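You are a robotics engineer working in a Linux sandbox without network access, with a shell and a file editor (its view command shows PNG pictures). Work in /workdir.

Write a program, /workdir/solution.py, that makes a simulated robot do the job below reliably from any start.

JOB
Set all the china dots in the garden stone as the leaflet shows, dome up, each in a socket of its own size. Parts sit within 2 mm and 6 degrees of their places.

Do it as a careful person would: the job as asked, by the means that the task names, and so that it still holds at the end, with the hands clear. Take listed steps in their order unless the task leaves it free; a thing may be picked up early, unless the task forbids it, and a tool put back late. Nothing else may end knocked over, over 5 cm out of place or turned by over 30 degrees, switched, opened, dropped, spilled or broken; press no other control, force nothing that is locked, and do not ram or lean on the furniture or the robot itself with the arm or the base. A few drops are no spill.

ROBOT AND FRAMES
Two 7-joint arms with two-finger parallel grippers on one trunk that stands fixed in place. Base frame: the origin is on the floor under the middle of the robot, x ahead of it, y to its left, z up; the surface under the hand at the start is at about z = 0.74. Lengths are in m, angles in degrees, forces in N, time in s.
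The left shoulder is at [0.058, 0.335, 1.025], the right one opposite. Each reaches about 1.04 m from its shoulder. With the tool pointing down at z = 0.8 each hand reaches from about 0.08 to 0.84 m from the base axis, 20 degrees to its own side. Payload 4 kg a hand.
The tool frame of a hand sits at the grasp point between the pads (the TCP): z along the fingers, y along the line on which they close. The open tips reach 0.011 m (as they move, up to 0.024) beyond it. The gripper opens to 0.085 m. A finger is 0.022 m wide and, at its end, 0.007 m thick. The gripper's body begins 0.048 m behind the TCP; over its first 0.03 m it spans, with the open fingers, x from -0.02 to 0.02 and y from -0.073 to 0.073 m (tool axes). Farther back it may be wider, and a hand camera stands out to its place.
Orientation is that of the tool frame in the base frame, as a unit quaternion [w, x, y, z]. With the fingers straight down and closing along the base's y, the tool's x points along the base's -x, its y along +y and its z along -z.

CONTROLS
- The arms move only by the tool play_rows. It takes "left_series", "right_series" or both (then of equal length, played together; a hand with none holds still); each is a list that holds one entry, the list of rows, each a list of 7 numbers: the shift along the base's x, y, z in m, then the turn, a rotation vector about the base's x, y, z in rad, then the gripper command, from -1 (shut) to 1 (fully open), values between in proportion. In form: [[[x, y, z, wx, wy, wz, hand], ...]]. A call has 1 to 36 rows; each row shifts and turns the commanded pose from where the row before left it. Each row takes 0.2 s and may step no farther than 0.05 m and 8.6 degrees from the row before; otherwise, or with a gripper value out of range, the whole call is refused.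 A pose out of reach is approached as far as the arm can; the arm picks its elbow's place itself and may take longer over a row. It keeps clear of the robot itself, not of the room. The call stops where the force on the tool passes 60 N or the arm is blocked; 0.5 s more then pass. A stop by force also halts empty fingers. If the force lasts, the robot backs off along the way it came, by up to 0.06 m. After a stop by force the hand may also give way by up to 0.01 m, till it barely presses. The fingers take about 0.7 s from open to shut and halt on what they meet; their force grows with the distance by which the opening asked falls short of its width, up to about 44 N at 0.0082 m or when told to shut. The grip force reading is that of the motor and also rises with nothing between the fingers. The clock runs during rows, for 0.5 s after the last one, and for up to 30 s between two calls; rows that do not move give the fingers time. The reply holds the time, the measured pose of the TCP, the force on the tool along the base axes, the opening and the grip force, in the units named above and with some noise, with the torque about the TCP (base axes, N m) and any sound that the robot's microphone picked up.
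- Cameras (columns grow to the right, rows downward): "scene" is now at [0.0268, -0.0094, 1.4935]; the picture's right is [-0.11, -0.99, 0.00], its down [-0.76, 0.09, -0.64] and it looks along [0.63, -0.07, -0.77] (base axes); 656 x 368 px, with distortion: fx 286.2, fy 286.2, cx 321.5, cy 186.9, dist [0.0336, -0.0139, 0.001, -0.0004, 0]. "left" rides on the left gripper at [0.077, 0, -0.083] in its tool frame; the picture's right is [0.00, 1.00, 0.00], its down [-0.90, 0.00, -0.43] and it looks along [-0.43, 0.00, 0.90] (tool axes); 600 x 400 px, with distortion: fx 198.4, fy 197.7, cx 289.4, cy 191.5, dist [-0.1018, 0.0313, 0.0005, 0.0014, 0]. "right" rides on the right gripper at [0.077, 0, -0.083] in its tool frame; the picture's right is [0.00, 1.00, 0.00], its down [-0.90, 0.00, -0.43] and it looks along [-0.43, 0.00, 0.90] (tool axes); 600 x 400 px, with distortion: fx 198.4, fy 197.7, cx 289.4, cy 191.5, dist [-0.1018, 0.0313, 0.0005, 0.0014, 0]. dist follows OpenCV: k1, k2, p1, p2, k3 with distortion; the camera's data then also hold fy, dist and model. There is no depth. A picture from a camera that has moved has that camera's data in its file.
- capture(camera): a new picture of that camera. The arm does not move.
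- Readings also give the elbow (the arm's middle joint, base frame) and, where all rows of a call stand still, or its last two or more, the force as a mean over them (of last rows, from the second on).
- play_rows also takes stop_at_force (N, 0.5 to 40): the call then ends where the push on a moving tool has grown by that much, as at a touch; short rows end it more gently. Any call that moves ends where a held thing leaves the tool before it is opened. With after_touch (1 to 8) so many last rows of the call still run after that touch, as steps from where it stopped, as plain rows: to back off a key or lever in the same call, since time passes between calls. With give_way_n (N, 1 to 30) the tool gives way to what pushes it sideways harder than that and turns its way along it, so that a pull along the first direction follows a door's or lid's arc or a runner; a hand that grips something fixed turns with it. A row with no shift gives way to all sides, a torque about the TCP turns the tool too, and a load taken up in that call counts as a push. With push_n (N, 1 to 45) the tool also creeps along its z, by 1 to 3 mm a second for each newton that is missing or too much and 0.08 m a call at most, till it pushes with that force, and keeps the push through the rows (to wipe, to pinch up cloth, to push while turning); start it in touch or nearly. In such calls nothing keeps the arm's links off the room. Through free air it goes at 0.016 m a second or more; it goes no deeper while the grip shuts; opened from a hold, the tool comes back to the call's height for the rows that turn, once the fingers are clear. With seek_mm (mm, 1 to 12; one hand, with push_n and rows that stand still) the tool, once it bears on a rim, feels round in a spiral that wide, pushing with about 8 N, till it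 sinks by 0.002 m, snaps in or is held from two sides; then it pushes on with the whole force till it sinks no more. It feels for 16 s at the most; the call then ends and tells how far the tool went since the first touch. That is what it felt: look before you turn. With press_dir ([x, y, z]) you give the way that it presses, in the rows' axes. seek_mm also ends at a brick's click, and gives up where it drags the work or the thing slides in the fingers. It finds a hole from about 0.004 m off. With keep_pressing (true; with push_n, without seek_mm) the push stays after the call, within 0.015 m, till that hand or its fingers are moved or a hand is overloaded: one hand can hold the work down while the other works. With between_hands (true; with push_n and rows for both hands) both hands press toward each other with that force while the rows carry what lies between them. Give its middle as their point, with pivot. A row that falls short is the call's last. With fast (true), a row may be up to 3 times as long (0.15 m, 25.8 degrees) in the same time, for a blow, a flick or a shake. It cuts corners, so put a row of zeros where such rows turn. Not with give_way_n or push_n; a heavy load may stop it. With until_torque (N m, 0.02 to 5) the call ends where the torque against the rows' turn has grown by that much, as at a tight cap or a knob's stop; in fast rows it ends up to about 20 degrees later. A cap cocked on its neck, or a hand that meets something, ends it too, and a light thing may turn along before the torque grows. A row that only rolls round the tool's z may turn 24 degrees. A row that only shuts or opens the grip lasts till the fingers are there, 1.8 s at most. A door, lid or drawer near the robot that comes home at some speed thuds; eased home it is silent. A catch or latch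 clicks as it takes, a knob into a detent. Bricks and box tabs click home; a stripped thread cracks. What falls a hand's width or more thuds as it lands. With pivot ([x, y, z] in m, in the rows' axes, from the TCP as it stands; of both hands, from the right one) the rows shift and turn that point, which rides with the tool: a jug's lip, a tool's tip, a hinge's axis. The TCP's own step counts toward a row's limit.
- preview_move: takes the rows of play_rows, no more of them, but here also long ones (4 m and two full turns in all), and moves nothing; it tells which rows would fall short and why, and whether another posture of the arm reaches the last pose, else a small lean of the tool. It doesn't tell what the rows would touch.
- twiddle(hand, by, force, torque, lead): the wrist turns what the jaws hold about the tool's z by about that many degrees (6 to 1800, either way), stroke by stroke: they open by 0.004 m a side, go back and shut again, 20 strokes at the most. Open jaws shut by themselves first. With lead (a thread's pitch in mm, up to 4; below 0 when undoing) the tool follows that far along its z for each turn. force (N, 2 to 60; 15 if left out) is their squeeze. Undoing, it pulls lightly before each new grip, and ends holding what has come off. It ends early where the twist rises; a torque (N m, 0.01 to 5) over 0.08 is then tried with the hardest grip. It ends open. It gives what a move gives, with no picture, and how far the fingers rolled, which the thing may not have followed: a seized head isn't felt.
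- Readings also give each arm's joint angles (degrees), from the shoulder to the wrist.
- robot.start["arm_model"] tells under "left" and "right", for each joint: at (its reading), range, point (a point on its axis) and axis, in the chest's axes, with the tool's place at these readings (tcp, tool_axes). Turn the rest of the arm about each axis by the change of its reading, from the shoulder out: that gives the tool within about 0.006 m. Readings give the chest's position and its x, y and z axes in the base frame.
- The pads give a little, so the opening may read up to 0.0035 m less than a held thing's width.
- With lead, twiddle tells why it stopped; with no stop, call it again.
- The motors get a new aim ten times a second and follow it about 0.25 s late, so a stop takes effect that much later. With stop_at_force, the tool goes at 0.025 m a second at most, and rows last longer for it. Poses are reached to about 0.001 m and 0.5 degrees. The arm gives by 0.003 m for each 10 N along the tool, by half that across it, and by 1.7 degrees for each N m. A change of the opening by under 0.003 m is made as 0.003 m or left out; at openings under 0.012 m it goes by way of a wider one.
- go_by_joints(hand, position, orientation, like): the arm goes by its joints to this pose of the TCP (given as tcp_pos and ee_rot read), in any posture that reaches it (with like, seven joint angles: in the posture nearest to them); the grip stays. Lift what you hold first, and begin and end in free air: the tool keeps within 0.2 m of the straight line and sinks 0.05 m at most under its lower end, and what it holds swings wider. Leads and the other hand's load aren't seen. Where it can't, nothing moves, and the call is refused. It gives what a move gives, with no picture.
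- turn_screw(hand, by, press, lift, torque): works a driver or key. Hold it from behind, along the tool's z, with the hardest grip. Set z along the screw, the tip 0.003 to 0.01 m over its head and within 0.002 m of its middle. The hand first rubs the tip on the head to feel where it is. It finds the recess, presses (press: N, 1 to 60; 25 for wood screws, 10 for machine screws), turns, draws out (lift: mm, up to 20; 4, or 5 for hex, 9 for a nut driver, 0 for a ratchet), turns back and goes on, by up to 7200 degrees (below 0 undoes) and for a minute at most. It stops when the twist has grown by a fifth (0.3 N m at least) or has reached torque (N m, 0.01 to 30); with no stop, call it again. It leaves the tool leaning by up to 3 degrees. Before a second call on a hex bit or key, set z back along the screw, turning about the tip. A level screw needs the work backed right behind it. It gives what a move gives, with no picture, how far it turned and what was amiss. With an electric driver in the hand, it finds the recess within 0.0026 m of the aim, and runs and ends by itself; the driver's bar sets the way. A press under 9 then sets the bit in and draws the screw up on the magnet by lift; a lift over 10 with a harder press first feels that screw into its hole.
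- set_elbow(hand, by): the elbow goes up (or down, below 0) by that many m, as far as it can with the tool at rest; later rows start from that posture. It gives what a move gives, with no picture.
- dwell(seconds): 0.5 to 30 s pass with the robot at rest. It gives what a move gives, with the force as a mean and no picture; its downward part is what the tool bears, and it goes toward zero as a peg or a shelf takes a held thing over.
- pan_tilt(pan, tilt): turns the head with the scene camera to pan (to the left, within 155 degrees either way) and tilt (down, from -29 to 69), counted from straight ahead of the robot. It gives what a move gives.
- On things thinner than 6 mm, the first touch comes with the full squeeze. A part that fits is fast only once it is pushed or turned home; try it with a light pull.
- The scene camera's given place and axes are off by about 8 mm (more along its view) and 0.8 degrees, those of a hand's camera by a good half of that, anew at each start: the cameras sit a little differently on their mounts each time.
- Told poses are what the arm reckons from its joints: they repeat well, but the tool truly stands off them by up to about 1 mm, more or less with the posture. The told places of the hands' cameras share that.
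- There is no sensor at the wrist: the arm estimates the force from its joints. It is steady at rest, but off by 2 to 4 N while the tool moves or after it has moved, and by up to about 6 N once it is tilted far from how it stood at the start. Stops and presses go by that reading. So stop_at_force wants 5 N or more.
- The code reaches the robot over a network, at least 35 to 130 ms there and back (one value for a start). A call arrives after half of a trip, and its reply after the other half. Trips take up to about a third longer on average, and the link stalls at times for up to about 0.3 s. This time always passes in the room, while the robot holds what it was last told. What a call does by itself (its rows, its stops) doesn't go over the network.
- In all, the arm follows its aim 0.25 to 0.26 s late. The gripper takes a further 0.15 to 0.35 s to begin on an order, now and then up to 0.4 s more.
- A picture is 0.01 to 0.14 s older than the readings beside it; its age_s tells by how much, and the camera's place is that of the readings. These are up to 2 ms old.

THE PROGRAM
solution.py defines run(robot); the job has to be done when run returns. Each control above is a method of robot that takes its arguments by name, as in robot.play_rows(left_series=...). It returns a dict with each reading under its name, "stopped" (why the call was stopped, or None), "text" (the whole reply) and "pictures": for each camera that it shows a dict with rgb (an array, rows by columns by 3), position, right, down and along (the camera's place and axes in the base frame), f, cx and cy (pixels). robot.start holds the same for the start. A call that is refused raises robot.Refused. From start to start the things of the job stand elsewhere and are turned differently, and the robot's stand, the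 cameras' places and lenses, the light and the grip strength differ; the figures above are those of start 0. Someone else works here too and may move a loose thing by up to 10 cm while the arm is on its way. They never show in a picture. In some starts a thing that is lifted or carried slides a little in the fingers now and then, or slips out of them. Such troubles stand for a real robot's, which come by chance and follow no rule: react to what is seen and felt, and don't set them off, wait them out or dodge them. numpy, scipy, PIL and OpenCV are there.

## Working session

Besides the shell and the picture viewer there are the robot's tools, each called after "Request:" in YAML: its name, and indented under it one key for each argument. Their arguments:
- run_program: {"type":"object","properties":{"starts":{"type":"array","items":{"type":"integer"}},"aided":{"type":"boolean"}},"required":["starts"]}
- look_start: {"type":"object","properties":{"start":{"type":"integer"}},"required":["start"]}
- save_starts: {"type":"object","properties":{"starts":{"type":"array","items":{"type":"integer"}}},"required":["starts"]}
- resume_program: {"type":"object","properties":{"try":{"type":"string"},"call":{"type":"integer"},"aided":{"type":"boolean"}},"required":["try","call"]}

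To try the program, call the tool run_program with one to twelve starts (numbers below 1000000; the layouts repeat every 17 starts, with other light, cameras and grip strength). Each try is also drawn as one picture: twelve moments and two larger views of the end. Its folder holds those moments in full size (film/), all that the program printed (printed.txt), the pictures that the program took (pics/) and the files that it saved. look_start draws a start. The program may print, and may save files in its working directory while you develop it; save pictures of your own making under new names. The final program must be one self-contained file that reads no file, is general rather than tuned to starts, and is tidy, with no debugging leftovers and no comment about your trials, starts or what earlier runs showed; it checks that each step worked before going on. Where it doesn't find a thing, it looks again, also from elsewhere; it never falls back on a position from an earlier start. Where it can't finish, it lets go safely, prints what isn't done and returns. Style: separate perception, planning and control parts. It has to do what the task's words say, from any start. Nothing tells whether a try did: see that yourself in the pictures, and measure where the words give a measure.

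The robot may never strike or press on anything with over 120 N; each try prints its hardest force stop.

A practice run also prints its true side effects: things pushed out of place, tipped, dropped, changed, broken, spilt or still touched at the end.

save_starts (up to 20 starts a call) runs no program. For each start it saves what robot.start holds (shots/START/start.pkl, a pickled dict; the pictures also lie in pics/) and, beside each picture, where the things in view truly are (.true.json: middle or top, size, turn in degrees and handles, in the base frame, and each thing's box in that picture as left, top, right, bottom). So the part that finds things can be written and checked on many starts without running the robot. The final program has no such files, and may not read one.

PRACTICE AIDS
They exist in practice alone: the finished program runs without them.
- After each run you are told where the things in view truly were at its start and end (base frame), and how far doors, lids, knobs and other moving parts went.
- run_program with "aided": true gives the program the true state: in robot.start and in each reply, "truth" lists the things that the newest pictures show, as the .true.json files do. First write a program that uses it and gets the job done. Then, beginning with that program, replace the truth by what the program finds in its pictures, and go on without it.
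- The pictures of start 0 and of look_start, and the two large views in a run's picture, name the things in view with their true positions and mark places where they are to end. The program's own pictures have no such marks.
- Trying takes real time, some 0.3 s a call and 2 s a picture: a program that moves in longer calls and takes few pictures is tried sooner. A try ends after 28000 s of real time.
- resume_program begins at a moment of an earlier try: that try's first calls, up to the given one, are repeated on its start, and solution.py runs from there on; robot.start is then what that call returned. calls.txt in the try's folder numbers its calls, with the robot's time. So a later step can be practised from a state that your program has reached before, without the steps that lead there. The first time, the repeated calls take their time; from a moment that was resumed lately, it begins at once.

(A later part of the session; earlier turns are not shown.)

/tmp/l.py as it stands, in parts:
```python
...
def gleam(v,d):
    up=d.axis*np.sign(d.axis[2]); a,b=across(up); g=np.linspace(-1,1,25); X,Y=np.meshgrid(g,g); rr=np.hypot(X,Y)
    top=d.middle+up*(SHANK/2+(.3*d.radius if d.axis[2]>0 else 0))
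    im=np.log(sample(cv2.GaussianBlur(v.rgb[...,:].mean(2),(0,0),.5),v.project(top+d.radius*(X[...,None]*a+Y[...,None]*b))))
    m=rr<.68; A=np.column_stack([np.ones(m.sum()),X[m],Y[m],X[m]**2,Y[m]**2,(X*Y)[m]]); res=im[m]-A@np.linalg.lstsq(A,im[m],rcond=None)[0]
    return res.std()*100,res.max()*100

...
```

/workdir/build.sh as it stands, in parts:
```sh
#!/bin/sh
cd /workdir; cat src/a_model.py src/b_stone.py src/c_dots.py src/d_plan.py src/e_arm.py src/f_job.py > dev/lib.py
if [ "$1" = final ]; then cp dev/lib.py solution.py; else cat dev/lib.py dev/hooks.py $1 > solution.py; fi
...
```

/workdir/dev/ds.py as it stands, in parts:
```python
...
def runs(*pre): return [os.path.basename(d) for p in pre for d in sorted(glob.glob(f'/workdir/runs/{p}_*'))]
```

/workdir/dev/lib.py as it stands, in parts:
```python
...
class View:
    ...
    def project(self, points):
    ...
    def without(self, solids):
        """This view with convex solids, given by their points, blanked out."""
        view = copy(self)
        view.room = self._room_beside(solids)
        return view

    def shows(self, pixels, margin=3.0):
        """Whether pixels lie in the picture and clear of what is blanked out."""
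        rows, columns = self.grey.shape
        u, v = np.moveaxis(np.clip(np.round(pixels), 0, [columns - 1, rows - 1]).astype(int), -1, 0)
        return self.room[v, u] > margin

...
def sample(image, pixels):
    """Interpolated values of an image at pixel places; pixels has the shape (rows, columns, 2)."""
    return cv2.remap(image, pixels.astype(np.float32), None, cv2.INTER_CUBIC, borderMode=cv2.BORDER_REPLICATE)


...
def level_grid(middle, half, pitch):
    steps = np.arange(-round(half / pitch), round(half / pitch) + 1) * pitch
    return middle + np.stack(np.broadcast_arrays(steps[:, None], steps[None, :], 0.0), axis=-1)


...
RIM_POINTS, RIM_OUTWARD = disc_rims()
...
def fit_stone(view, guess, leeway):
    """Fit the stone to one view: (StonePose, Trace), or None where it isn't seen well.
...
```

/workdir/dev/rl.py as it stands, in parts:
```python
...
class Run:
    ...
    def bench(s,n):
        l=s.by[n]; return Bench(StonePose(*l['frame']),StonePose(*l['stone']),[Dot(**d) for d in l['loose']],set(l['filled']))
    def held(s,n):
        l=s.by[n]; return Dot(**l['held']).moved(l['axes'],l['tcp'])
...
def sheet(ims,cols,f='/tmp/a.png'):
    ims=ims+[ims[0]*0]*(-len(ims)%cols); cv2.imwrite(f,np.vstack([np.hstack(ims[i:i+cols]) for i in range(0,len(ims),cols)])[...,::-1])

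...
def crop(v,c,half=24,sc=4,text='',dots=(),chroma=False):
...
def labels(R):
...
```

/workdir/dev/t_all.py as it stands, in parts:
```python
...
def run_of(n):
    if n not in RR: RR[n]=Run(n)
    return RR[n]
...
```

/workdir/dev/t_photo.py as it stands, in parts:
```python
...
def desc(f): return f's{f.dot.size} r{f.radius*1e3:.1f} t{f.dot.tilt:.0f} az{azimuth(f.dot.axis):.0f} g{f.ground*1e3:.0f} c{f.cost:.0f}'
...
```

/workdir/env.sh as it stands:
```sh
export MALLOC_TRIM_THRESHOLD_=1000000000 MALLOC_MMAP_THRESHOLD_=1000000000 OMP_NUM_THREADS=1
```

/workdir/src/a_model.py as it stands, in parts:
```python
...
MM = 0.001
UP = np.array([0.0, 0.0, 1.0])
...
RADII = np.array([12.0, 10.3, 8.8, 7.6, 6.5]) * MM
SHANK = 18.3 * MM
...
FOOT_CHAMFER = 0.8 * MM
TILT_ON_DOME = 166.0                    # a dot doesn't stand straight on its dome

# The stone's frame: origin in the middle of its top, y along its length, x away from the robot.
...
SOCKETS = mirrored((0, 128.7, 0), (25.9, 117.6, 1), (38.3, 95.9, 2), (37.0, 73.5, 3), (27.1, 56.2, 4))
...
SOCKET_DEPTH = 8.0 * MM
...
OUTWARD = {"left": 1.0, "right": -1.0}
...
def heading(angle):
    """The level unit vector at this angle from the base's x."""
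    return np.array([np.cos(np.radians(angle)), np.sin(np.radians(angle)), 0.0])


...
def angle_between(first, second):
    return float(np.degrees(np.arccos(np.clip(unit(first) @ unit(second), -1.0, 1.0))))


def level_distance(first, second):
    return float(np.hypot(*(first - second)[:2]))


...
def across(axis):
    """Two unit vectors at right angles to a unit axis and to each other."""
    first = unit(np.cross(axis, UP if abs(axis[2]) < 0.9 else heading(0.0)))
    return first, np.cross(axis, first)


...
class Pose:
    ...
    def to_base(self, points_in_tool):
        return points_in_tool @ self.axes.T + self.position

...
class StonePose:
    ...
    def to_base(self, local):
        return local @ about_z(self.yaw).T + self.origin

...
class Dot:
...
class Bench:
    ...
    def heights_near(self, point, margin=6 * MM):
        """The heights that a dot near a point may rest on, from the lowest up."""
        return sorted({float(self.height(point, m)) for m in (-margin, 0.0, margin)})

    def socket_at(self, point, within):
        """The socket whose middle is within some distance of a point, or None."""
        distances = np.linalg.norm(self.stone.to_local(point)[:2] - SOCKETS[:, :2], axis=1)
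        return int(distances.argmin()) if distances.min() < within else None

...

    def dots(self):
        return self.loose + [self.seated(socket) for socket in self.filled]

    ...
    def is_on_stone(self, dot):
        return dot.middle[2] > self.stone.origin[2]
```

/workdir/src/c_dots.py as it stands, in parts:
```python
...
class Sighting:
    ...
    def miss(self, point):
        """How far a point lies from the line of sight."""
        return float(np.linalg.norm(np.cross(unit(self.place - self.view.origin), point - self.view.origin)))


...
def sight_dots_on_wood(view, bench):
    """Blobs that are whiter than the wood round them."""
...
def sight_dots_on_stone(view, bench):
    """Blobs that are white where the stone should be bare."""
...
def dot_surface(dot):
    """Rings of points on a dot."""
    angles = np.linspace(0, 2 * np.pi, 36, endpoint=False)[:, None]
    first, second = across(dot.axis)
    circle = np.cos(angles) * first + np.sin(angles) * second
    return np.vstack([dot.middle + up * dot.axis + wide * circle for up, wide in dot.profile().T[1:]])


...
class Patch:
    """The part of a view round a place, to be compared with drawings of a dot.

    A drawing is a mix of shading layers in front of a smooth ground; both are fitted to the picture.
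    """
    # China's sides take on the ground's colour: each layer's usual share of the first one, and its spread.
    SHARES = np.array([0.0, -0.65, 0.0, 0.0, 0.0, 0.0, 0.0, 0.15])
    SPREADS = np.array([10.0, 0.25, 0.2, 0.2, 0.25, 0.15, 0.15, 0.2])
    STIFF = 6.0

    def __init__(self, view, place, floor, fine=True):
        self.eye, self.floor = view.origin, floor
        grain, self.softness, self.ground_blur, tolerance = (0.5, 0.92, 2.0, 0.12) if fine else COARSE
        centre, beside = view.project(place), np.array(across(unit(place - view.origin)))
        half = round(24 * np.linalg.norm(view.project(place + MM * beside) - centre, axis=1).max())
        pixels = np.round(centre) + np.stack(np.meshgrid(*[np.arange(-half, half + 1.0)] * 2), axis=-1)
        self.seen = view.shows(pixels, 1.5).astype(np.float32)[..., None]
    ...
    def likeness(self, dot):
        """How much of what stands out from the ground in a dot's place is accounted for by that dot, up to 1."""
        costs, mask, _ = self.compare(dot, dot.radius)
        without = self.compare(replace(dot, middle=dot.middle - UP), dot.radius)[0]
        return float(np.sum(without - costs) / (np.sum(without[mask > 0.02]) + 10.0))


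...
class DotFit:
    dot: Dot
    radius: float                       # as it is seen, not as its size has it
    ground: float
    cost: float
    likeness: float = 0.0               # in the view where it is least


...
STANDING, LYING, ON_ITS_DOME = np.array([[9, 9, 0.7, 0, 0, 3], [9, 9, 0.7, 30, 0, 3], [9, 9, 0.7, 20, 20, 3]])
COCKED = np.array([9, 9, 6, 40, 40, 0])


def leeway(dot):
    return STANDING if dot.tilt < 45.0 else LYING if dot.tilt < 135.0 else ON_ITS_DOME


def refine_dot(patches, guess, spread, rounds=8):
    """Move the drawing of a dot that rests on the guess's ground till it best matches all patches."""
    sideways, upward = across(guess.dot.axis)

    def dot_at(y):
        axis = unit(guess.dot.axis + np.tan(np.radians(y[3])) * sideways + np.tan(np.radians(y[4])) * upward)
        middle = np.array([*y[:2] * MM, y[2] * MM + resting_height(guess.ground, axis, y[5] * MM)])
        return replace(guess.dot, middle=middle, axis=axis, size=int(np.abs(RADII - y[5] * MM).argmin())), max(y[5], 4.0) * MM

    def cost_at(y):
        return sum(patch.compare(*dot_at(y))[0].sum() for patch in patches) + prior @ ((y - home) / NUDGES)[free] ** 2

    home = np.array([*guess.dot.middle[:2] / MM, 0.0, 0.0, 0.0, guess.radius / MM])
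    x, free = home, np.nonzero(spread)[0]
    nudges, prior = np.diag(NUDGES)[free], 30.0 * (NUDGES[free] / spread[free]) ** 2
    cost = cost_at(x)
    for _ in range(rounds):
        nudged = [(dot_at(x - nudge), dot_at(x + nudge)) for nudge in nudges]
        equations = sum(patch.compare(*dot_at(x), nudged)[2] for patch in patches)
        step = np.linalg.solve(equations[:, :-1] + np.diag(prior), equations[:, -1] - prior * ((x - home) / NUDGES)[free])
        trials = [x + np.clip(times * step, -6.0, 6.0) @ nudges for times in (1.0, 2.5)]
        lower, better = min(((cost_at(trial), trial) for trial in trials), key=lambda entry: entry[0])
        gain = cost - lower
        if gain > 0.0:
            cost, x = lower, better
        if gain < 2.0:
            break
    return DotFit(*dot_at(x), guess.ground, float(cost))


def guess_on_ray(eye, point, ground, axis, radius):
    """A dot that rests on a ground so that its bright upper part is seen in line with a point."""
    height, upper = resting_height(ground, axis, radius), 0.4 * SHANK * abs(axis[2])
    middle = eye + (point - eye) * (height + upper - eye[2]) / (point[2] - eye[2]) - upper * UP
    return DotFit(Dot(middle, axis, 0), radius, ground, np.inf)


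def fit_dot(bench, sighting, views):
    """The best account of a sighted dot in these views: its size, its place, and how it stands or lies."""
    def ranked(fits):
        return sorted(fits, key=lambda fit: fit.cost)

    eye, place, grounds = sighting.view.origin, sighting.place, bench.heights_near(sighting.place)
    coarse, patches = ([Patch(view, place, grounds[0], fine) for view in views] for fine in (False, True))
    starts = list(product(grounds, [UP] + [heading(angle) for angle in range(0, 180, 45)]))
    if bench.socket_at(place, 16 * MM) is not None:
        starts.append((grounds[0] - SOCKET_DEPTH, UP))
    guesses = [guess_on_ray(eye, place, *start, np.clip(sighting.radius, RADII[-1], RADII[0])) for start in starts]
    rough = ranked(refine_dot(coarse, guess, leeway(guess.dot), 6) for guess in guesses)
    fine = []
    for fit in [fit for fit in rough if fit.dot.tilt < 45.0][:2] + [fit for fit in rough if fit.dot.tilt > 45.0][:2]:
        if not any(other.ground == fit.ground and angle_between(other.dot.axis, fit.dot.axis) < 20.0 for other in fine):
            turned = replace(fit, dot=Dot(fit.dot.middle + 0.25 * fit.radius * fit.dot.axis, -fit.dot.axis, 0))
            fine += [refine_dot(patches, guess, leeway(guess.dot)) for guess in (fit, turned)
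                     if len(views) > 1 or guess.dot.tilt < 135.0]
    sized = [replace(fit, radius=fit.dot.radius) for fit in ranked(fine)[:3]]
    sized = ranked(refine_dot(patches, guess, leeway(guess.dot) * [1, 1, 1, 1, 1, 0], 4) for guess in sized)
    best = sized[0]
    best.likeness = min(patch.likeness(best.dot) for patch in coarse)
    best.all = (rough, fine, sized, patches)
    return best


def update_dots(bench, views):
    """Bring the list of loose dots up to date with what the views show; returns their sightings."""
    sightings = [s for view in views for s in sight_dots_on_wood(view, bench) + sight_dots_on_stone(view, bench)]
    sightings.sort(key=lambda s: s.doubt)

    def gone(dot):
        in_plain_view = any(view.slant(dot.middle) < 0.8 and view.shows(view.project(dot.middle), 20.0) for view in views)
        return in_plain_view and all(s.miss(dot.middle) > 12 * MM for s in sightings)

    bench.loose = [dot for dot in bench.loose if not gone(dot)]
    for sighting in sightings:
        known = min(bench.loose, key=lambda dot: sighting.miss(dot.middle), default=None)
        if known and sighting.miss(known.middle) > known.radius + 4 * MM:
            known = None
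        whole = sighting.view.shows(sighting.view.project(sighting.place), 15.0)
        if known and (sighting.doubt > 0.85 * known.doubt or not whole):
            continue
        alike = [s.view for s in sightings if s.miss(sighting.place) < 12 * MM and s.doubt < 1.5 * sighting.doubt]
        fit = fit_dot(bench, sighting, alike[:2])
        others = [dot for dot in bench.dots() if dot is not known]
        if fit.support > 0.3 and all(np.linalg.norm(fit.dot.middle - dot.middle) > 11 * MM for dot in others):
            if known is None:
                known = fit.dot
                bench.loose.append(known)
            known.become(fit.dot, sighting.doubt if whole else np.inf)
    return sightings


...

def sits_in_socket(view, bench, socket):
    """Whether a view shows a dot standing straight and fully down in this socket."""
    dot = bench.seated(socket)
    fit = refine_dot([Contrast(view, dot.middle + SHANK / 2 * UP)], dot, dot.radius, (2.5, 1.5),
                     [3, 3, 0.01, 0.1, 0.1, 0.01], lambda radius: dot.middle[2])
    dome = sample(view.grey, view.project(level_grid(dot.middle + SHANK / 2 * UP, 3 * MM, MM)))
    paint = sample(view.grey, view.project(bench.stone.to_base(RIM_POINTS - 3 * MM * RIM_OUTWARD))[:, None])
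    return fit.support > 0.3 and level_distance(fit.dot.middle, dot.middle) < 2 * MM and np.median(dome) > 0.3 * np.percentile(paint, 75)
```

View /tmp/a.png

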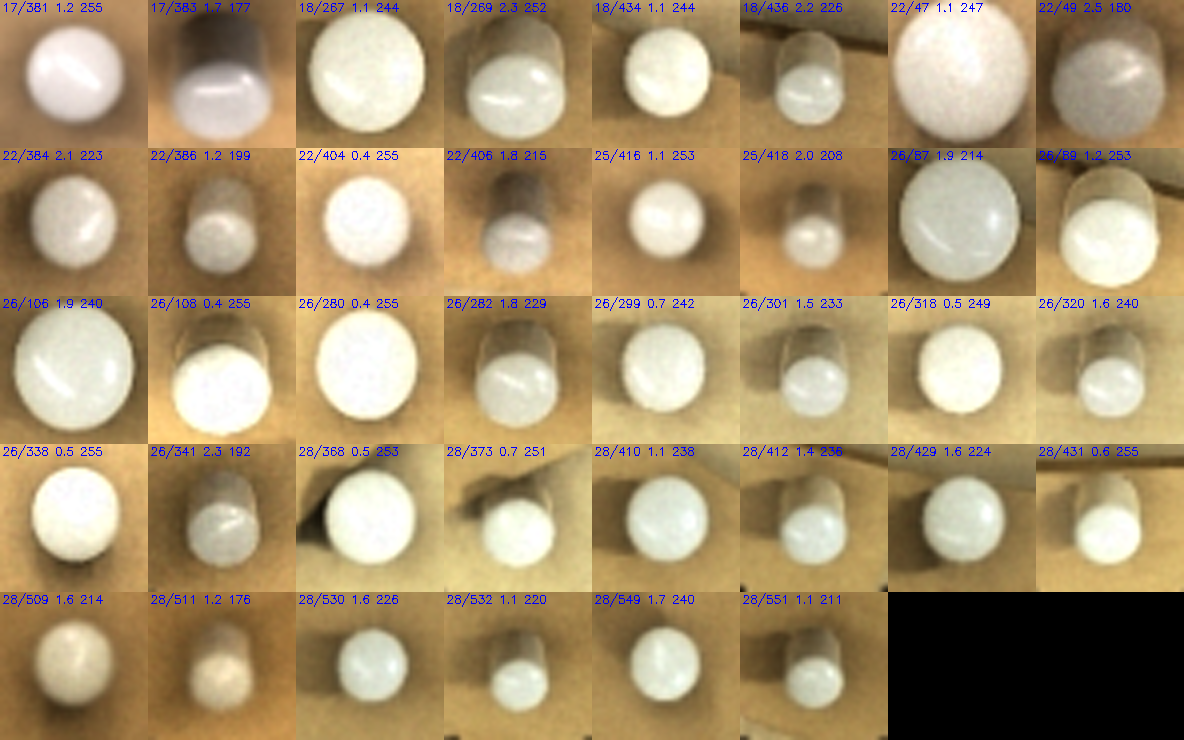

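```bash
cd /workdir && python3 - <<'E'
s=open('src/a_model.py').read()
s=s.replace("TILT_ON_DOME = 166.0                    # a dot doesn't stand straight on its dome\n","")
s=s.replace('''    def dots(self):
''','''    def seat_of(self, dot):
        """The socket that a dot sits in as it should, or None."""
        socket = self.socket_at(dot.middle, 2.5 * MM)
        seated = socket is not None and self.seated(socket)
        fits = seated and dot.size == seated.size and dot.tilt < 6.0 and abs(dot.middle[2] - seated.middle[2]) < 2.5 * MM
        return socket if fits else None

    def dots(self):
''')
open('src/a_model.py','w').write(s)

s=open('src/c_dots.py').read()
s=s.replace("STIFF = 6.0","STIFF = 8.0")
a=s.index("def fit_dot"); b=s.index("def update_dots")
s=s[:a]+'''def gleam(view, dot):
    """Evidence (-1 to 2) that a dot's upper end is its dome: that mirrors the lamps, while the foot looks even."""
    x, y, _ = level_grid(np.zeros(3), 0.7, 0.08).reshape(-1, 3).T
    x, y = (part[np.hypot(x, y) < 0.68] for part in (x, y))
    end = dot.middle + dot.axis * (SHANK / 2 + 0.3 * dot.radius if dot.axis[2] > 0 else -SHANK / 2)
    pixels = view.project(end + dot.radius * np.column_stack([x, y]) @ np.array(across(dot.axis)))
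    light = sample(cv2.GaussianBlur(view.grey, (0, 0), 0.5), pixels[:, None])[:, 0]
    smooth = np.column_stack([x ** 0, x, y, x * x, x * y, y * y])
    uneven = np.std(light - smooth @ np.linalg.lstsq(smooth, light, rcond=None)[0]) / (light.mean() + 8.0)
    overexposed = light.mean() > 230.0
    return float(np.clip((uneven - 0.011) / 0.006, 0.0 if overexposed else -1.0, 2.0) * view.shows(pixels, 1.0).all())


def likeliest(fits, views):
    """The fit that matches best, with the gleam of an upper end counted in."""
    return min(fits, key=lambda fit: fit.cost - 15.0 * np.round(fit.dot.axis[2]) * sum(gleam(view, fit.dot) for view in views))


def fit_dot(bench, sighting, views):
    """The best account of a sighted dot in these views: its size, its place, and how it stands or lies.

    It takes two views to tell that a dot is upside down or cocked.
    """
    def ranked(fits):
        return sorted(fits, key=lambda fit: fit.cost)

    eye, place, grounds = sighting.view.origin, sighting.place, bench.heights_near(sighting.place)
    coarse, patches = ([Patch(view, place, grounds[0], fine) for view in views] for fine in (False, True))
    starts = list(product(grounds, [UP] + [heading(angle) for angle in range(0, 180, 45)]))
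    if bench.socket_at(place, 16 * MM) is not None:
        starts.append((grounds[0] - SOCKET_DEPTH, UP))
    guesses = [guess_on_ray(eye, place, *start, np.clip(sighting.radius, RADII[-1], RADII[0])) for start in starts]
    rough = ranked(refine_dot(coarse, guess, leeway(guess.dot), 6) for guess in guesses)
    fine = []
    for fit in [fit for fit in rough if fit.dot.tilt < 45.0][:2] + [fit for fit in rough if fit.dot.tilt > 45.0][:2]:
        if not any(other.ground == fit.ground and angle_between(other.dot.axis, fit.dot.axis) < 20.0 for other in fine):
            fine.append(refine_dot(patches, fit, leeway(fit.dot)))
            if len(views) > 1 or fit.dot.tilt > 45.0:
                fine.append(refine_dot(patches, fit.reversed(coarse), leeway(fit.dot, reverse=True)))
    sized = [refine_dot(patches, replace(fit, radius=fit.dot.radius), leeway(fit.dot) * OF_ITS_SIZE, 4) for fit in ranked(fine)[:3]]
    best = likeliest(sized, views)
    extra = None
    if len(views) > 1:
        extra = refine_dot(patches, refine_dot(coarse, best, COCKED), COCKED)
    best.likeness = min(patch.likeness(best.dot) for patch in coarse)
    best.all = (rough, fine, sized, patches, extra)
    return best


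'''+s[b:]
s=s.replace("""                fine.append(refine_dot(patches, fit.reversed(coarse), leeway(fit.dot, reverse=True)))
""","""                guess = replace(fit, dot=Dot(fit.dot.middle + 0.25 * fit.radius * fit.dot.axis, -fit.dot.axis, 0))
                fine.append(refine_dot(patches, refine_dot(coarse, guess, leeway(guess.dot), 3), leeway(guess.dot)))
""")
s=s.replace("COCKED = np.array([9, 9, 6, 40, 40, 0])","COCKED = np.array([9, 9, 6, 40, 40, 0])\nOF_ITS_SIZE = np.array([1, 1, 1, 1, 1, 0])")
s=s.replace("    home = np.array([*guess.dot.middle[:2] / MM, 0.0, 0.0, 0.0, guess.radius / MM])\n    x, free = home, np.nonzero(spread)[0]\n",
"    home = np.array([*guess.dot.middle[:2] / MM, 0.0, 0.0, 0.0, guess.radius / MM])\n    x, free = home + guess.above / MM * np.eye(6)[2], np.nonzero(spread)[0]\n")
s=s.replace("    return DotFit(*dot_at(x), guess.ground, float(cost))","    return DotFit(*dot_at(x), guess.ground, x[2] * MM, float(cost))")
s=s.replace("    ground: float\n    cost: float\n","    ground: float\n    above: float = 0.0                  # how far it is seen over that ground\n    cost: float = np.inf\n")
s=s.replace("return DotFit(Dot(middle, axis, 0), radius, ground, np.inf)","return DotFit(Dot(middle, axis, 0), radius, ground)")
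a=s.index("def sits_in_socket")
s=s[:a]+'''def sits_in_socket(view, bench, socket):
    """Whether a view shows a dot in this socket, straight, fully down and with its dome up."""
    seated, top = bench.seated(socket), bench.stone.origin[2]
    view = view.without([dot_surface(bench.seated(other)) for other in bench.filled - {socket}])
    coarse, fine = (Patch(view, seated.middle + SHANK / 4 * UP, top, fine) for fine in (False, True))
    fits = [DotFit(replace(seated, axis=axis), seated.radius, top - SOCKET_DEPTH) for axis in (UP, -UP)]
    for patch in (coarse, fine):
        fits = [refine_dot([patch], fit, leeway(fit.dot) * OF_ITS_SIZE) for fit in fits]
    dot = likeliest(fits, [view]).dot
    sits_in_socket.all = (fits, coarse.likeness(dot), gleam(view, fits[0].dot), gleam(view, fits[1].dot), is_white(view, bench, dot))
    return bench.seat_of(dot) == socket and coarse.likeness(dot) > LEAST_LIKENESS and is_white(view, bench, dot)


'''
s=s.replace("def fit_dot(",'''def is_white(view, bench, dot):
    """Whether the top of a dot on the stone is nearly as light as the stone's paint."""
    top = sample(view.grey, view.project(level_grid(dot.middle + SHANK / 2 * UP, 3 * MM, MM)))
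    paint = sample(view.grey, view.project(bench.stone.to_base(RIM_POINTS - 3 * MM * RIM_OUTWARD))[:, None])
    return np.median(top) > 0.3 * np.percentile(paint, 75)


def fit_dot(''')
s=s.replace("OF_ITS_SIZE = np","LEAST_LIKENESS = 0.4\nOF_ITS_SIZE = np")
open('src/c_dots.py','w').write(s)
E
./build.sh; cat > dev/t_sock.py <<'E'
import sys; sys.path.insert(0,'/workdir/dev')
from t_all import *
def cases(name):
    R=run_of(name); out=[]
    if name[:3]=='010':
        prev=set()
        for l in R.L:
            new=l['filled']-prev; prev=l['filled']
            for s in new: out.append((name,l['n'],s,'after'))
            if 'check_all' in l['tag']: out+=[(name,l['n'],s,'end') for s in l['filled'] if SOCKETS[s,1]*OUTWARD[l['hand']]>0]
        l=[l for l in R.L if 'set_in' in l['tag']][7]; out+=[(name,l['n'],s,'empty') for s in range(18) if s not in l['filled'] and SOCKETS[s,1]*OUTWARD[l['hand']]>0][:4]
    else:
        for kind,ns,d in labels(R):
            if kind[:3]=='soc' and ns: out+=[(name,n,R.bench(n).socket_at(d.middle,.004),'inverted') for n in ns+[max(k for k in R.by if k<ns[0])]]
    return out
def one(name,n,s,kind):
    R=run_of(name); b=R.bench(n); v=R.view(n)
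    o=fit_stone(v.without([dot_surface(d) for d in b.dots()]),b.stone,.5) if kind=='end' else None
    if o: b.stone=o[0]
    t=time.process_time(); ok=sits_in_socket(v,b,s); F,L,g0,g1,w=sits_in_socket.all; e=F[0].dot.middle-b.seated(s).middle
    return bool(ok),F[1].cost-F[0].cost,L,g0,g1,w,np.hypot(*e[:2])*1e3,e[2]*1e3,time.process_time()-t
if __name__=='__main__':
    K=sum(map(cases,runs('010','012')),[])
    with Pool(2) as p: r=p.starmap(one,K,8)
    np.set_printoptions(linewidth=200,suppress=True,precision=2)
    for kind in ('after','end','empty','inverted'):
        x=np.array([q for q,k in zip(r,K) if k[3]==kind],float); print(kind,len(x),'ok',x[:,0].sum()); print(np.percentile(x[:,1:],[0,3,50,97,100],axis=0))
        for q,k in zip(r,K):
            if k[3]==kind and q[0]!=(kind in('after','end')): print('   ',k,np.array(q,float))
E
. ./env.sh; time python3 dev/t_sock.py
```

```text
after 144 ok 110.0
[[-150.12    0.61    0.      0.      1.      0.04   -0.16    0.06]
 [ -35.15    0.7     0.      0.      1.      0.1     0.02    0.07]
 [  23.8     0.84    0.      0.      1.      0.48    0.09    0.11]
 [ 246.93    0.96    2.      2.      1.      1.05    0.28    0.16]
 [ 335.7     1.      2.      2.      1.      4.4     0.46    0.17]]
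    ('010_start17', 436, 16, 'after') [  0.   -43.76   0.9    0.     0.     1.     0.67   0.27   0.11]
    ('010_start17', 556, 14, 'after') [  0.   -12.78   0.92   0.     0.     1.     0.39   0.13   0.08]
    ('010_start17', 641, 12, 'after') [  0.   -36.87   0.77   0.     0.     1.     3.58   0.14   0.13]
    ('010_start17', 687, 8, 'after') [   0.   -130.16    0.61    0.      0.      1.      4.4     0.02    0.16]
    ('010_start18', 376, 16, 'after') [  0.   -13.86   0.77   0.     0.     1.     0.76   0.06   0.09]
    ('010_start18', 395, 2, 'after') [ 0.   -2.14  0.81  0.    0.    1.    0.35  0.06  0.09]
    ('010_start18', 414, 14, 'after') [  0.   -11.53   0.82   0.     0.     1.     0.71   0.06   0.11]
    ('010_start18', 469, 15, 'after') [  0.   -14.11   0.94   0.     0.     1.     0.62   0.09   0.09]
    ('010_start18', 547, 4, 'after') [ 0.   -6.5   0.97  0.    0.    1.    0.58  0.03  0.14]
    ('010_start21', 545, 16, 'after') [  0.   -30.96   0.86   0.     0.     1.     0.44   0.09   0.09]
    ('010_start21', 618, 3, 'after') [ 0.   -4.99  0.86  0.    0.    1.    0.2   0.13  0.06]
    ('010_start21', 637, 15, 'after') [ 0.   -4.72  0.9   0.    0.    1.    0.35  0.1   0.07]
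    ('010_start22', 496, 15, 'after') [  0.   -17.17   0.88   0.     0.     1.     0.62   0.11   0.11]
    ('010_start23', 197, 1, 'after') [ 0.   -7.4   0.75  0.    0.    1.    0.14  0.14  0.09]
    ('010_start23', 239, 16, 'after') [  0.   -40.24   0.75   0.     0.     1.     0.58   0.08   0.12]
    ('010_start23', 312, 3, 'after') [ 0.   -5.9   0.81  0.    0.    1.    0.36  0.11  0.09]
    ('010_start23', 353, 2, 'after') [  0.   -10.99   0.89   0.     0.     1.     0.08   0.08   0.12]
    ('010_start25', 204, 16, 'after') [ 0.   -9.85  0.79  0.    0.    1.    1.2   0.07  0.1 ]
    ('010_start25', 312, 3, 'after') [ 0.   -3.62  0.84  0.    0.    1.    0.51  0.09  0.09]
    ('010_start25', 331, 15, 'after') [ 0.   -5.84  0.96  0.    0.    1.    0.53  0.04  0.08]
    ('010_start25', 373, 14, 'after') [ 0.   -2.44  0.87  0.    0.    1.    0.2   0.12  0.07]
    ('010_start26', 256, 16, 'after') [  0.   -26.79   0.92   0.     0.     1.     0.75   0.24   0.11]
    ('010_start26', 315, 3, 'after') [ 0.   -8.15  0.78  0.    0.    1.    0.54  0.12  0.09]
    ('010_start26', 334, 15, 'after') [  0.   -12.93   0.93   0.     0.     1.     0.53   0.11   0.07]
    ('010_start26', 355, 2, 'after') [ 0.   -1.66  0.77  0.    0.    1.    0.54  0.05  0.1 ]
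    ('010_start26', 374, 14, 'after') [ 0.   -2.29  0.89  0.    0.    1.    0.58  0.11  0.09]
    ('010_start26', 393, 12, 'after') [ 0.   -0.7   0.89  0.    0.    1.    0.29  0.08  0.08]
    ('010_start26', 412, 4, 'after') [ 0.   -3.7   0.94  0.    0.    1.    0.58  0.06  0.1 ]
    ('010_start28', 149, 9, 'after') [   0.   -150.12    0.83    0.71    0.65    1.      4.25   -0.16    0.12]
    ('010_start28', 363, 16, 'after') [  0.   -27.99   0.92   0.     0.     1.     0.68   0.17   0.14]
    ('010_start28', 426, 3, 'after') [ 0.   -8.87  0.87  0.    0.    1.    0.26  0.09  0.08]
    ('010_start28', 445, 15, 'after') [ 0.   -7.77  0.91  0.    0.    1.    0.44  0.08  0.08]
    ('010_start28', 504, 12, 'after') [ 0.   -1.4   0.99  0.    0.    1.    0.31  0.05  0.11]
    ('010_start28', 525, 4, 'after') [ 0.   -3.96  1.    0.    0.    1.    0.39 -0.04  0.14]
end 161 ok 149.0
[[-91.85   0.6   -1.    -1.     1.     0.02  -0.01   0.06]
 [-24.24   0.77   0.     0.     1.     0.09   0.     0.07]
 [ 32.35   1.05   1.96   2.     1.     0.36   0.08   0.12]
 [241.98   1.14   2.     2.     1.     0.71   0.21   0.2 ]
 [296.71   1.2    2.     2.     1.     3.27   0.27   0.23]]
    ('010_start17', 666, 17, 'end') [ 0.   -7.75  0.6   0.    0.    1.    0.36  0.04  0.08]
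    ('010_start17', 689, 8, 'end') [  0.   -46.77   0.96  -1.    -1.     1.     3.27  -0.01   0.12]
    ('010_start17', 695, 3, 'end') [  0.   -18.44   0.92   0.     0.     1.     0.5    0.13   0.1 ]
    ('010_start17', 695, 17, 'end') [ 0.   -2.8   0.64  0.    0.    1.    0.46  0.02  0.08]
    ('010_start22', 585, 5, 'end') [  0.   -41.18   0.98   0.27   0.56   1.     0.43   0.26   0.19]
    ('010_start26', 454, 1, 'end') [  0.   -16.67   1.05   0.29   0.47   1.     0.48   0.2    0.12]
    ('010_start26', 454, 3, 'end') [ 0.   -9.49  1.08  0.2   0.43  1.    0.29  0.14  0.12]
    ('010_start26', 454, 5, 'end') [  0.   -42.01   0.97   0.02   0.42   1.     0.39   0.16   0.13]
    ('010_start28', 567, 3, 'end') [  0.   -34.06   1.08   0.     0.     1.     0.43   0.2    0.12]
    ('010_start28', 567, 5, 'end') [  0.   -14.68   1.     0.     0.     1.     0.48   0.13   0.12]
    ('010_start28', 567, 9, 'end') [  0.   -91.85   0.95   0.     0.     1.     2.86   0.01   0.19]
    ('010_start28', 567, 13, 'end') [ 0.   -0.78  1.    0.    0.    1.    0.14  0.01  0.1 ]
empty 32 ok 0.0
[[-231.63    0.09    0.      0.      0.      0.58   -0.47    0.11]
 [-195.26    0.11    0.      0.      0.      0.8    -0.45    0.13]
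 [   2.48    0.37    2.      2.      0.      2.17   -0.05    0.18]
 [ 128.87    0.69    2.      2.      1.      7.7     0.07    0.28]
 [ 136.      0.72    2.      2.      1.      7.85    0.24    0.31]]
inverted 35 ok 2.0
[[-254.71    0.73   -1.     -1.      1.      0.37   -0.25    0.08]
 [-249.1     0.77   -1.     -1.      1.      0.45   -0.15    0.08]
 [ -87.95    0.93   -0.31   -0.36    1.      3.2     0.12    0.15]
 [  46.98    1.1     0.79    0.93    1.      4.35    0.6     0.31]
 [ 201.43    1.16    1.97    1.16    1.      4.39    0.67    0.32]]
    ('012_start44', 112, 8, 'inverted') [  1.   201.43   1.03   0.13   0.18   1.     1.71   0.51   0.23]
    ('012_start47', 120, 8, 'inverted') [ 1.    8.95  0.93  0.03  0.25  1.    1.35 -0.25  0.14]
real	0m27.785s
user	0m54.394s
sys	0m0.154s
```

```bash
cd /workdir && python3 - <<'E'
s=open('src/c_dots.py').read()
a=s.index("def sits_in_socket")
s=s[:a]+'''def sits_in_socket(views, bench, socket):
    """Whether views show a dot in this socket, straight, fully down and with its dome up."""
    seated, top = bench.seated(socket), bench.stone.origin[2]
    others = [dot_surface(bench.seated(other)) for other in bench.filled - {socket}]
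    views = [view.without(others) for view in views]
    coarse, patches = ([Patch(view, seated.middle + SHANK / 4 * UP, top, fine) for view in views] for fine in (False, True))
    upright, inverted = (DotFit(replace(seated, axis=axis), seated.radius, top - SOCKET_DEPTH) for axis in (UP, -UP))
    for level in (coarse, patches):
        upright, inverted = (refine_dot(level, fit, leeway(fit.dot) * OF_ITS_SIZE) for fit in (upright, inverted))
    inverted.cost += 45.0 * len(views)
    dot = likeliest([upright, inverted], views).dot
    sits_in_socket.all = ([upright,inverted], coarse[0].likeness(dot), gleam(views[0], upright.dot), gleam(views[0], inverted.dot), is_white(views[0], bench, dot))
    return (bench.seat_of(dot) == socket and all(patch.likeness(dot) > LEAST_LIKENESS for patch in coarse)
            and all(is_white(view, bench, dot) for view in views))


'''
open('src/c_dots.py','w').write(s)
s=open('src/a_model.py').read()
s=s.replace("socket = self.socket_at(dot.middle, 2.5 * MM)","socket = self.socket_at(dot.middle, 1.7 * MM)")
open('src/a_model.py','w').write(s)
s=open('dev/t_sock.py').read()
s=s.replace("sits_in_socket(v,b,s)","sits_in_socket([v],b,s)").replace("v=R.view(n)\n","v=R.view(n)\n    if kind=='empty' and R.by[n]['held']: v=v.without([dot_surface(R.held(n))])\n")
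open('dev/t_sock.py','w').write(s)
E
./build.sh; . ./env.sh; time python3 dev/t_sock.py
cat > dev/t_drop.py <<'E'
import sys; sys.path.insert(0,'/workdir/dev')
from t_all import *
def one(name):
    R=run_of(name); ims=[]; txt=[]
    for kind,ns,d in labels(R):
        if kind!='dropped' or len(ns)<4: continue
        b=R.bench(ns[0]); v=R.view(ns[0]); S=sight_dots_on_wood(v,b)+sight_dots_on_stone(v,b)
        S=[s for s in S if level_distance(s.place,d.middle)<.06 and all(level_distance(s.place,o.middle)>.01 for o in b.loose)]
        s=min(S,key=lambda s:s.miss(d.middle),default=None)
        if s is None: txt.append(f'{name} {ns[0]} NOT SIGHTED'); ims+=[crop(R.view(n),d.middle,48,1.5,f'{name[9:]}/{n}')[:123,:123]*0+cv2.resize(crop(R.view(n),d.middle,60,1,f'{name[9:]}/{n}'),(123,123)) for n in (ns[0],ns[3])]; continue
        f=fit_dot(b,s,[v,R.view(ns[3])]); x=f.all[4]
        txt.append(f'{name[9:]} {ns[0]} s{d.size} '+'!'*(d.size!=f.dot.size)+f'{desc(f)} L{f.likeness:.2f} stone {b.is_on_stone(f.dot)} seat {b.seat_of(f.dot)} | cocked t{x.dot.tilt:.0f} dz{x.above*1e3:.1f} gain {f.cost-x.cost:.0f}')
        ims+=[crop(R.view(n),f.dot.middle,20,3,f'{name[9:]}/{n}',[f.dot,x.dot]) for n in (ns[0],ns[3])]
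    return txt,ims
if __name__=='__main__':
    with Pool(2) as p: r=p.map(one,runs('011'))
    print(*sum((x[0] for x in r),[]),sep='\n'); sheet(sum((x[1] for x in r),[]),10)
E
time python3 dev/t_drop.py
```

```text
after 144 ok 141.0
[[-105.12    0.61    0.      0.      1.      0.04   -0.16    0.07]
 [   9.85    0.7     0.      0.      1.      0.1     0.02    0.08]
 [  68.8     0.85    0.      0.      1.      0.48    0.09    0.11]
 [ 291.93    0.97    2.      2.      1.      1.05    0.28    0.16]
 [ 380.7     1.03    2.      2.      1.      4.4     0.46    0.19]]
    ('010_start17', 641, 12, 'after') [0.   8.13 0.8  0.   0.   1.   3.58 0.14 0.13]
    ('010_start17', 687, 8, 'after') [  0.   -85.16   0.61   0.     0.     1.     4.4    0.02   0.19]
    ('010_start28', 149, 9, 'after') [   0.   -105.12    0.83    0.71    0.65    1.      4.25   -0.16    0.1 ]
end 161 ok 159.0
[[-46.85   0.58  -1.    -1.     1.     0.02  -0.01   0.07]
 [ 20.76   0.77   0.     0.     1.     0.09   0.     0.08]
 [ 77.35   1.05   1.96   2.     1.     0.36   0.08   0.12]
 [286.98   1.14   2.     2.     1.     0.71   0.21   0.2 ]
 [341.71   1.2    2.     2.     1.     3.27   0.27   0.24]]
    ('010_start17', 689, 8, 'end') [ 0.   -1.77  0.96 -1.   -1.    1.    3.27 -0.01  0.14]
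    ('010_start28', 567, 9, 'end') [  0.   -46.85   0.95   0.     0.     1.     2.86   0.01   0.17]
empty 32 ok 7.0
[[-18.35   0.09   0.     0.     0.     0.51  -0.47   0.1 ]
 [ -7.3    0.12   0.     0.     0.     0.58  -0.23   0.11]
 [ 47.36   0.52   2.     2.     0.     1.82  -0.01   0.17]
 [173.87   0.78   2.     2.     1.     7.7    0.07   0.24]
 [181.     0.82   2.     2.     1.     7.85   0.24   0.3 ]]
    ('010_start17', 308, 6, 'empty') [ 1.   43.41  0.69  0.    0.    1.    0.82  0.    0.1 ]
    ('010_start18', 106, 7, 'empty') [ 1.   41.76  0.53  0.    0.    1.    0.89  0.    0.16]
    ('010_start21', 102, 6, 'empty') [ 1.   40.22  0.78  0.    0.    1.    0.58 -0.    0.14]
    ('010_start22', 98, 7, 'empty') [ 1.   46.59  0.63  0.    0.    1.    0.78 -0.    0.14]
    ('010_start23', 114, 6, 'empty') [ 1.   43.88  0.61  0.    0.    1.    1.34  0.    0.13]
    ('010_start25', 102, 7, 'empty') [ 1.   48.14  0.52  0.    0.    1.    1.49  0.    0.11]
    ('010_start26', 98, 7, 'empty') [ 1.   48.59  0.58  0.    0.    1.    0.51 -0.    0.14]
inverted 35 ok 3.0
[[-209.71    0.64   -1.     -1.      1.      0.37   -0.25    0.09]
 [-204.1     0.77   -1.     -1.      1.      0.45   -0.15    0.09]
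 [ -42.95    0.94   -0.31   -0.36    1.      3.2     0.12    0.17]
 [  91.98    1.13    0.79    0.93    1.      4.35    0.6     0.31]
 [ 246.43    1.16    1.97    1.16    1.      4.39    0.67    0.33]]
    ('012_start37', 325, 4, 'inverted') [ 1.   19.06  0.81  0.72  0.94  1.    0.44  0.01  0.11]
    ('012_start37', 317, 4, 'inverted') [ 1.   19.07  0.81  0.35  0.23  1.    0.37  0.04  0.09]
    ('012_start47', 120, 8, 'inverted') [ 1.   53.95  0.93  0.03  0.25  1.    1.35 -0.25  0.15]
19 172 s4 s4 r6.5 t90 az139 g748 c379 L0.83 stone False seat None | cocked t92 dz-1.2 gain 6
19 195 s2 s2 r8.8 t90 az109 g739 c1103 L0.84 stone False seat None | cocked t90 dz-1.2 gain 11
19 216 s1 s1 r10.3 t0 az0 g776 c1708 L0.89 stone True seat None | cocked t2 dz-1.1 gain 37
19 239 s3 !s4 r6.5 t90 az128 g776 c3494 L0.25 stone True seat None | cocked t110 dz-1.2 gain 47
19 262 s1 s1 r10.3 t0 az0 g776 c3064 L0.64 stone True seat None | cocked t7 dz0.1 gain 17
20 156 s3 s3 r7.6 t90 az97 g749 c294 L0.96 stone False seat None | cocked t93 dz-1.0 gain 3
011_start20 179 NOT SIGHTED
20 202 s2 s2 r8.8 t0 az0 g777 c984 L0.94 stone True seat None | cocked t3 dz0.6 gain 4
011_start20 227 NOT SIGHTED
20 252 s1 s1 r10.3 t0 az0 g777 c1448 L0.85 stone True seat None | cocked t1 dz-0.4 gain 7
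20 275 s4 s4 r6.5 t106 az173 g777 c3904 L0.49 stone True seat None | cocked t89 dz-0.2 gain 324
24 172 s2 s2 r8.8 t90 az104 g748 c373 L0.98 stone False seat None | cocked t90 dz-0.1 gain -1
24 197 s3 s3 r7.6 t168 az-141 g739 c591 L0.90 stone False seat None | cocked t168 dz-1.0 gain 18
24 220 s2 s2 r8.8 t0 az0 g776 c1141 L0.87 stone True seat None | cocked t2 dz0.1 gain 7
011_start24 243 NOT SIGHTED
24 264 s4 s4 r6.5 t0 az0 g776 c2158 L0.92 stone True seat None | cocked t3 dz-0.2 gain -1
27 130 s2 s2 r8.8 t90 az110 g749 c326 L0.94 stone False seat None | cocked t91 dz-0.8 gain 16
27 155 s1 s1 r10.3 t0 az0 g740 c1415 L0.76 stone False seat None | cocked t6 dz-1.4 gain 14
27 178 s3 s3 r7.6 t0 az0 g777 c1395 L0.90 stone True seat None | cocked t2 dz0.1 gain 7
27 201 s2 !s3 r7.6 t0 az0 g777 c1402 L0.91 stone True seat None | cocked t0 dz0.0 gain 0
27 222 s4 s4 r6.5 t0 az0 g777 c2124 L0.81 stone True seat None | cocked t1 dz0.6 gain 13
30 166 s1 s1 r10.3 t90 az1 g748 c461 L0.93 stone False seat None | cocked t88 dz-0.5 gain 15
011_start30 203 NOT SIGHTED
30 226 s2 s2 r8.8 t0 az0 g769 c2812 L0.50 stone True seat None | cocked t9 dz-0.6 gain 44
011_start33 174 NOT SIGHTED
011_start33 199 NOT SIGHTED
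011_start33 227 NOT SIGHTED
33 248 s4 s4 r6.5 t122 az64 g769 c2079 L0.87 stone True seat None | cocked t119 dz0.1 gain 4
33 269 s1 s1 r10.3 t90 az149 g777 c4799 L0.47 stone True seat None | cocked t88 dz-0.0 gain 2
real	0m28.837s
user	0m56.315s
sys	0m0.134s

real	0m19.079s
user	0m34.454s
sys	0m0.188s
```

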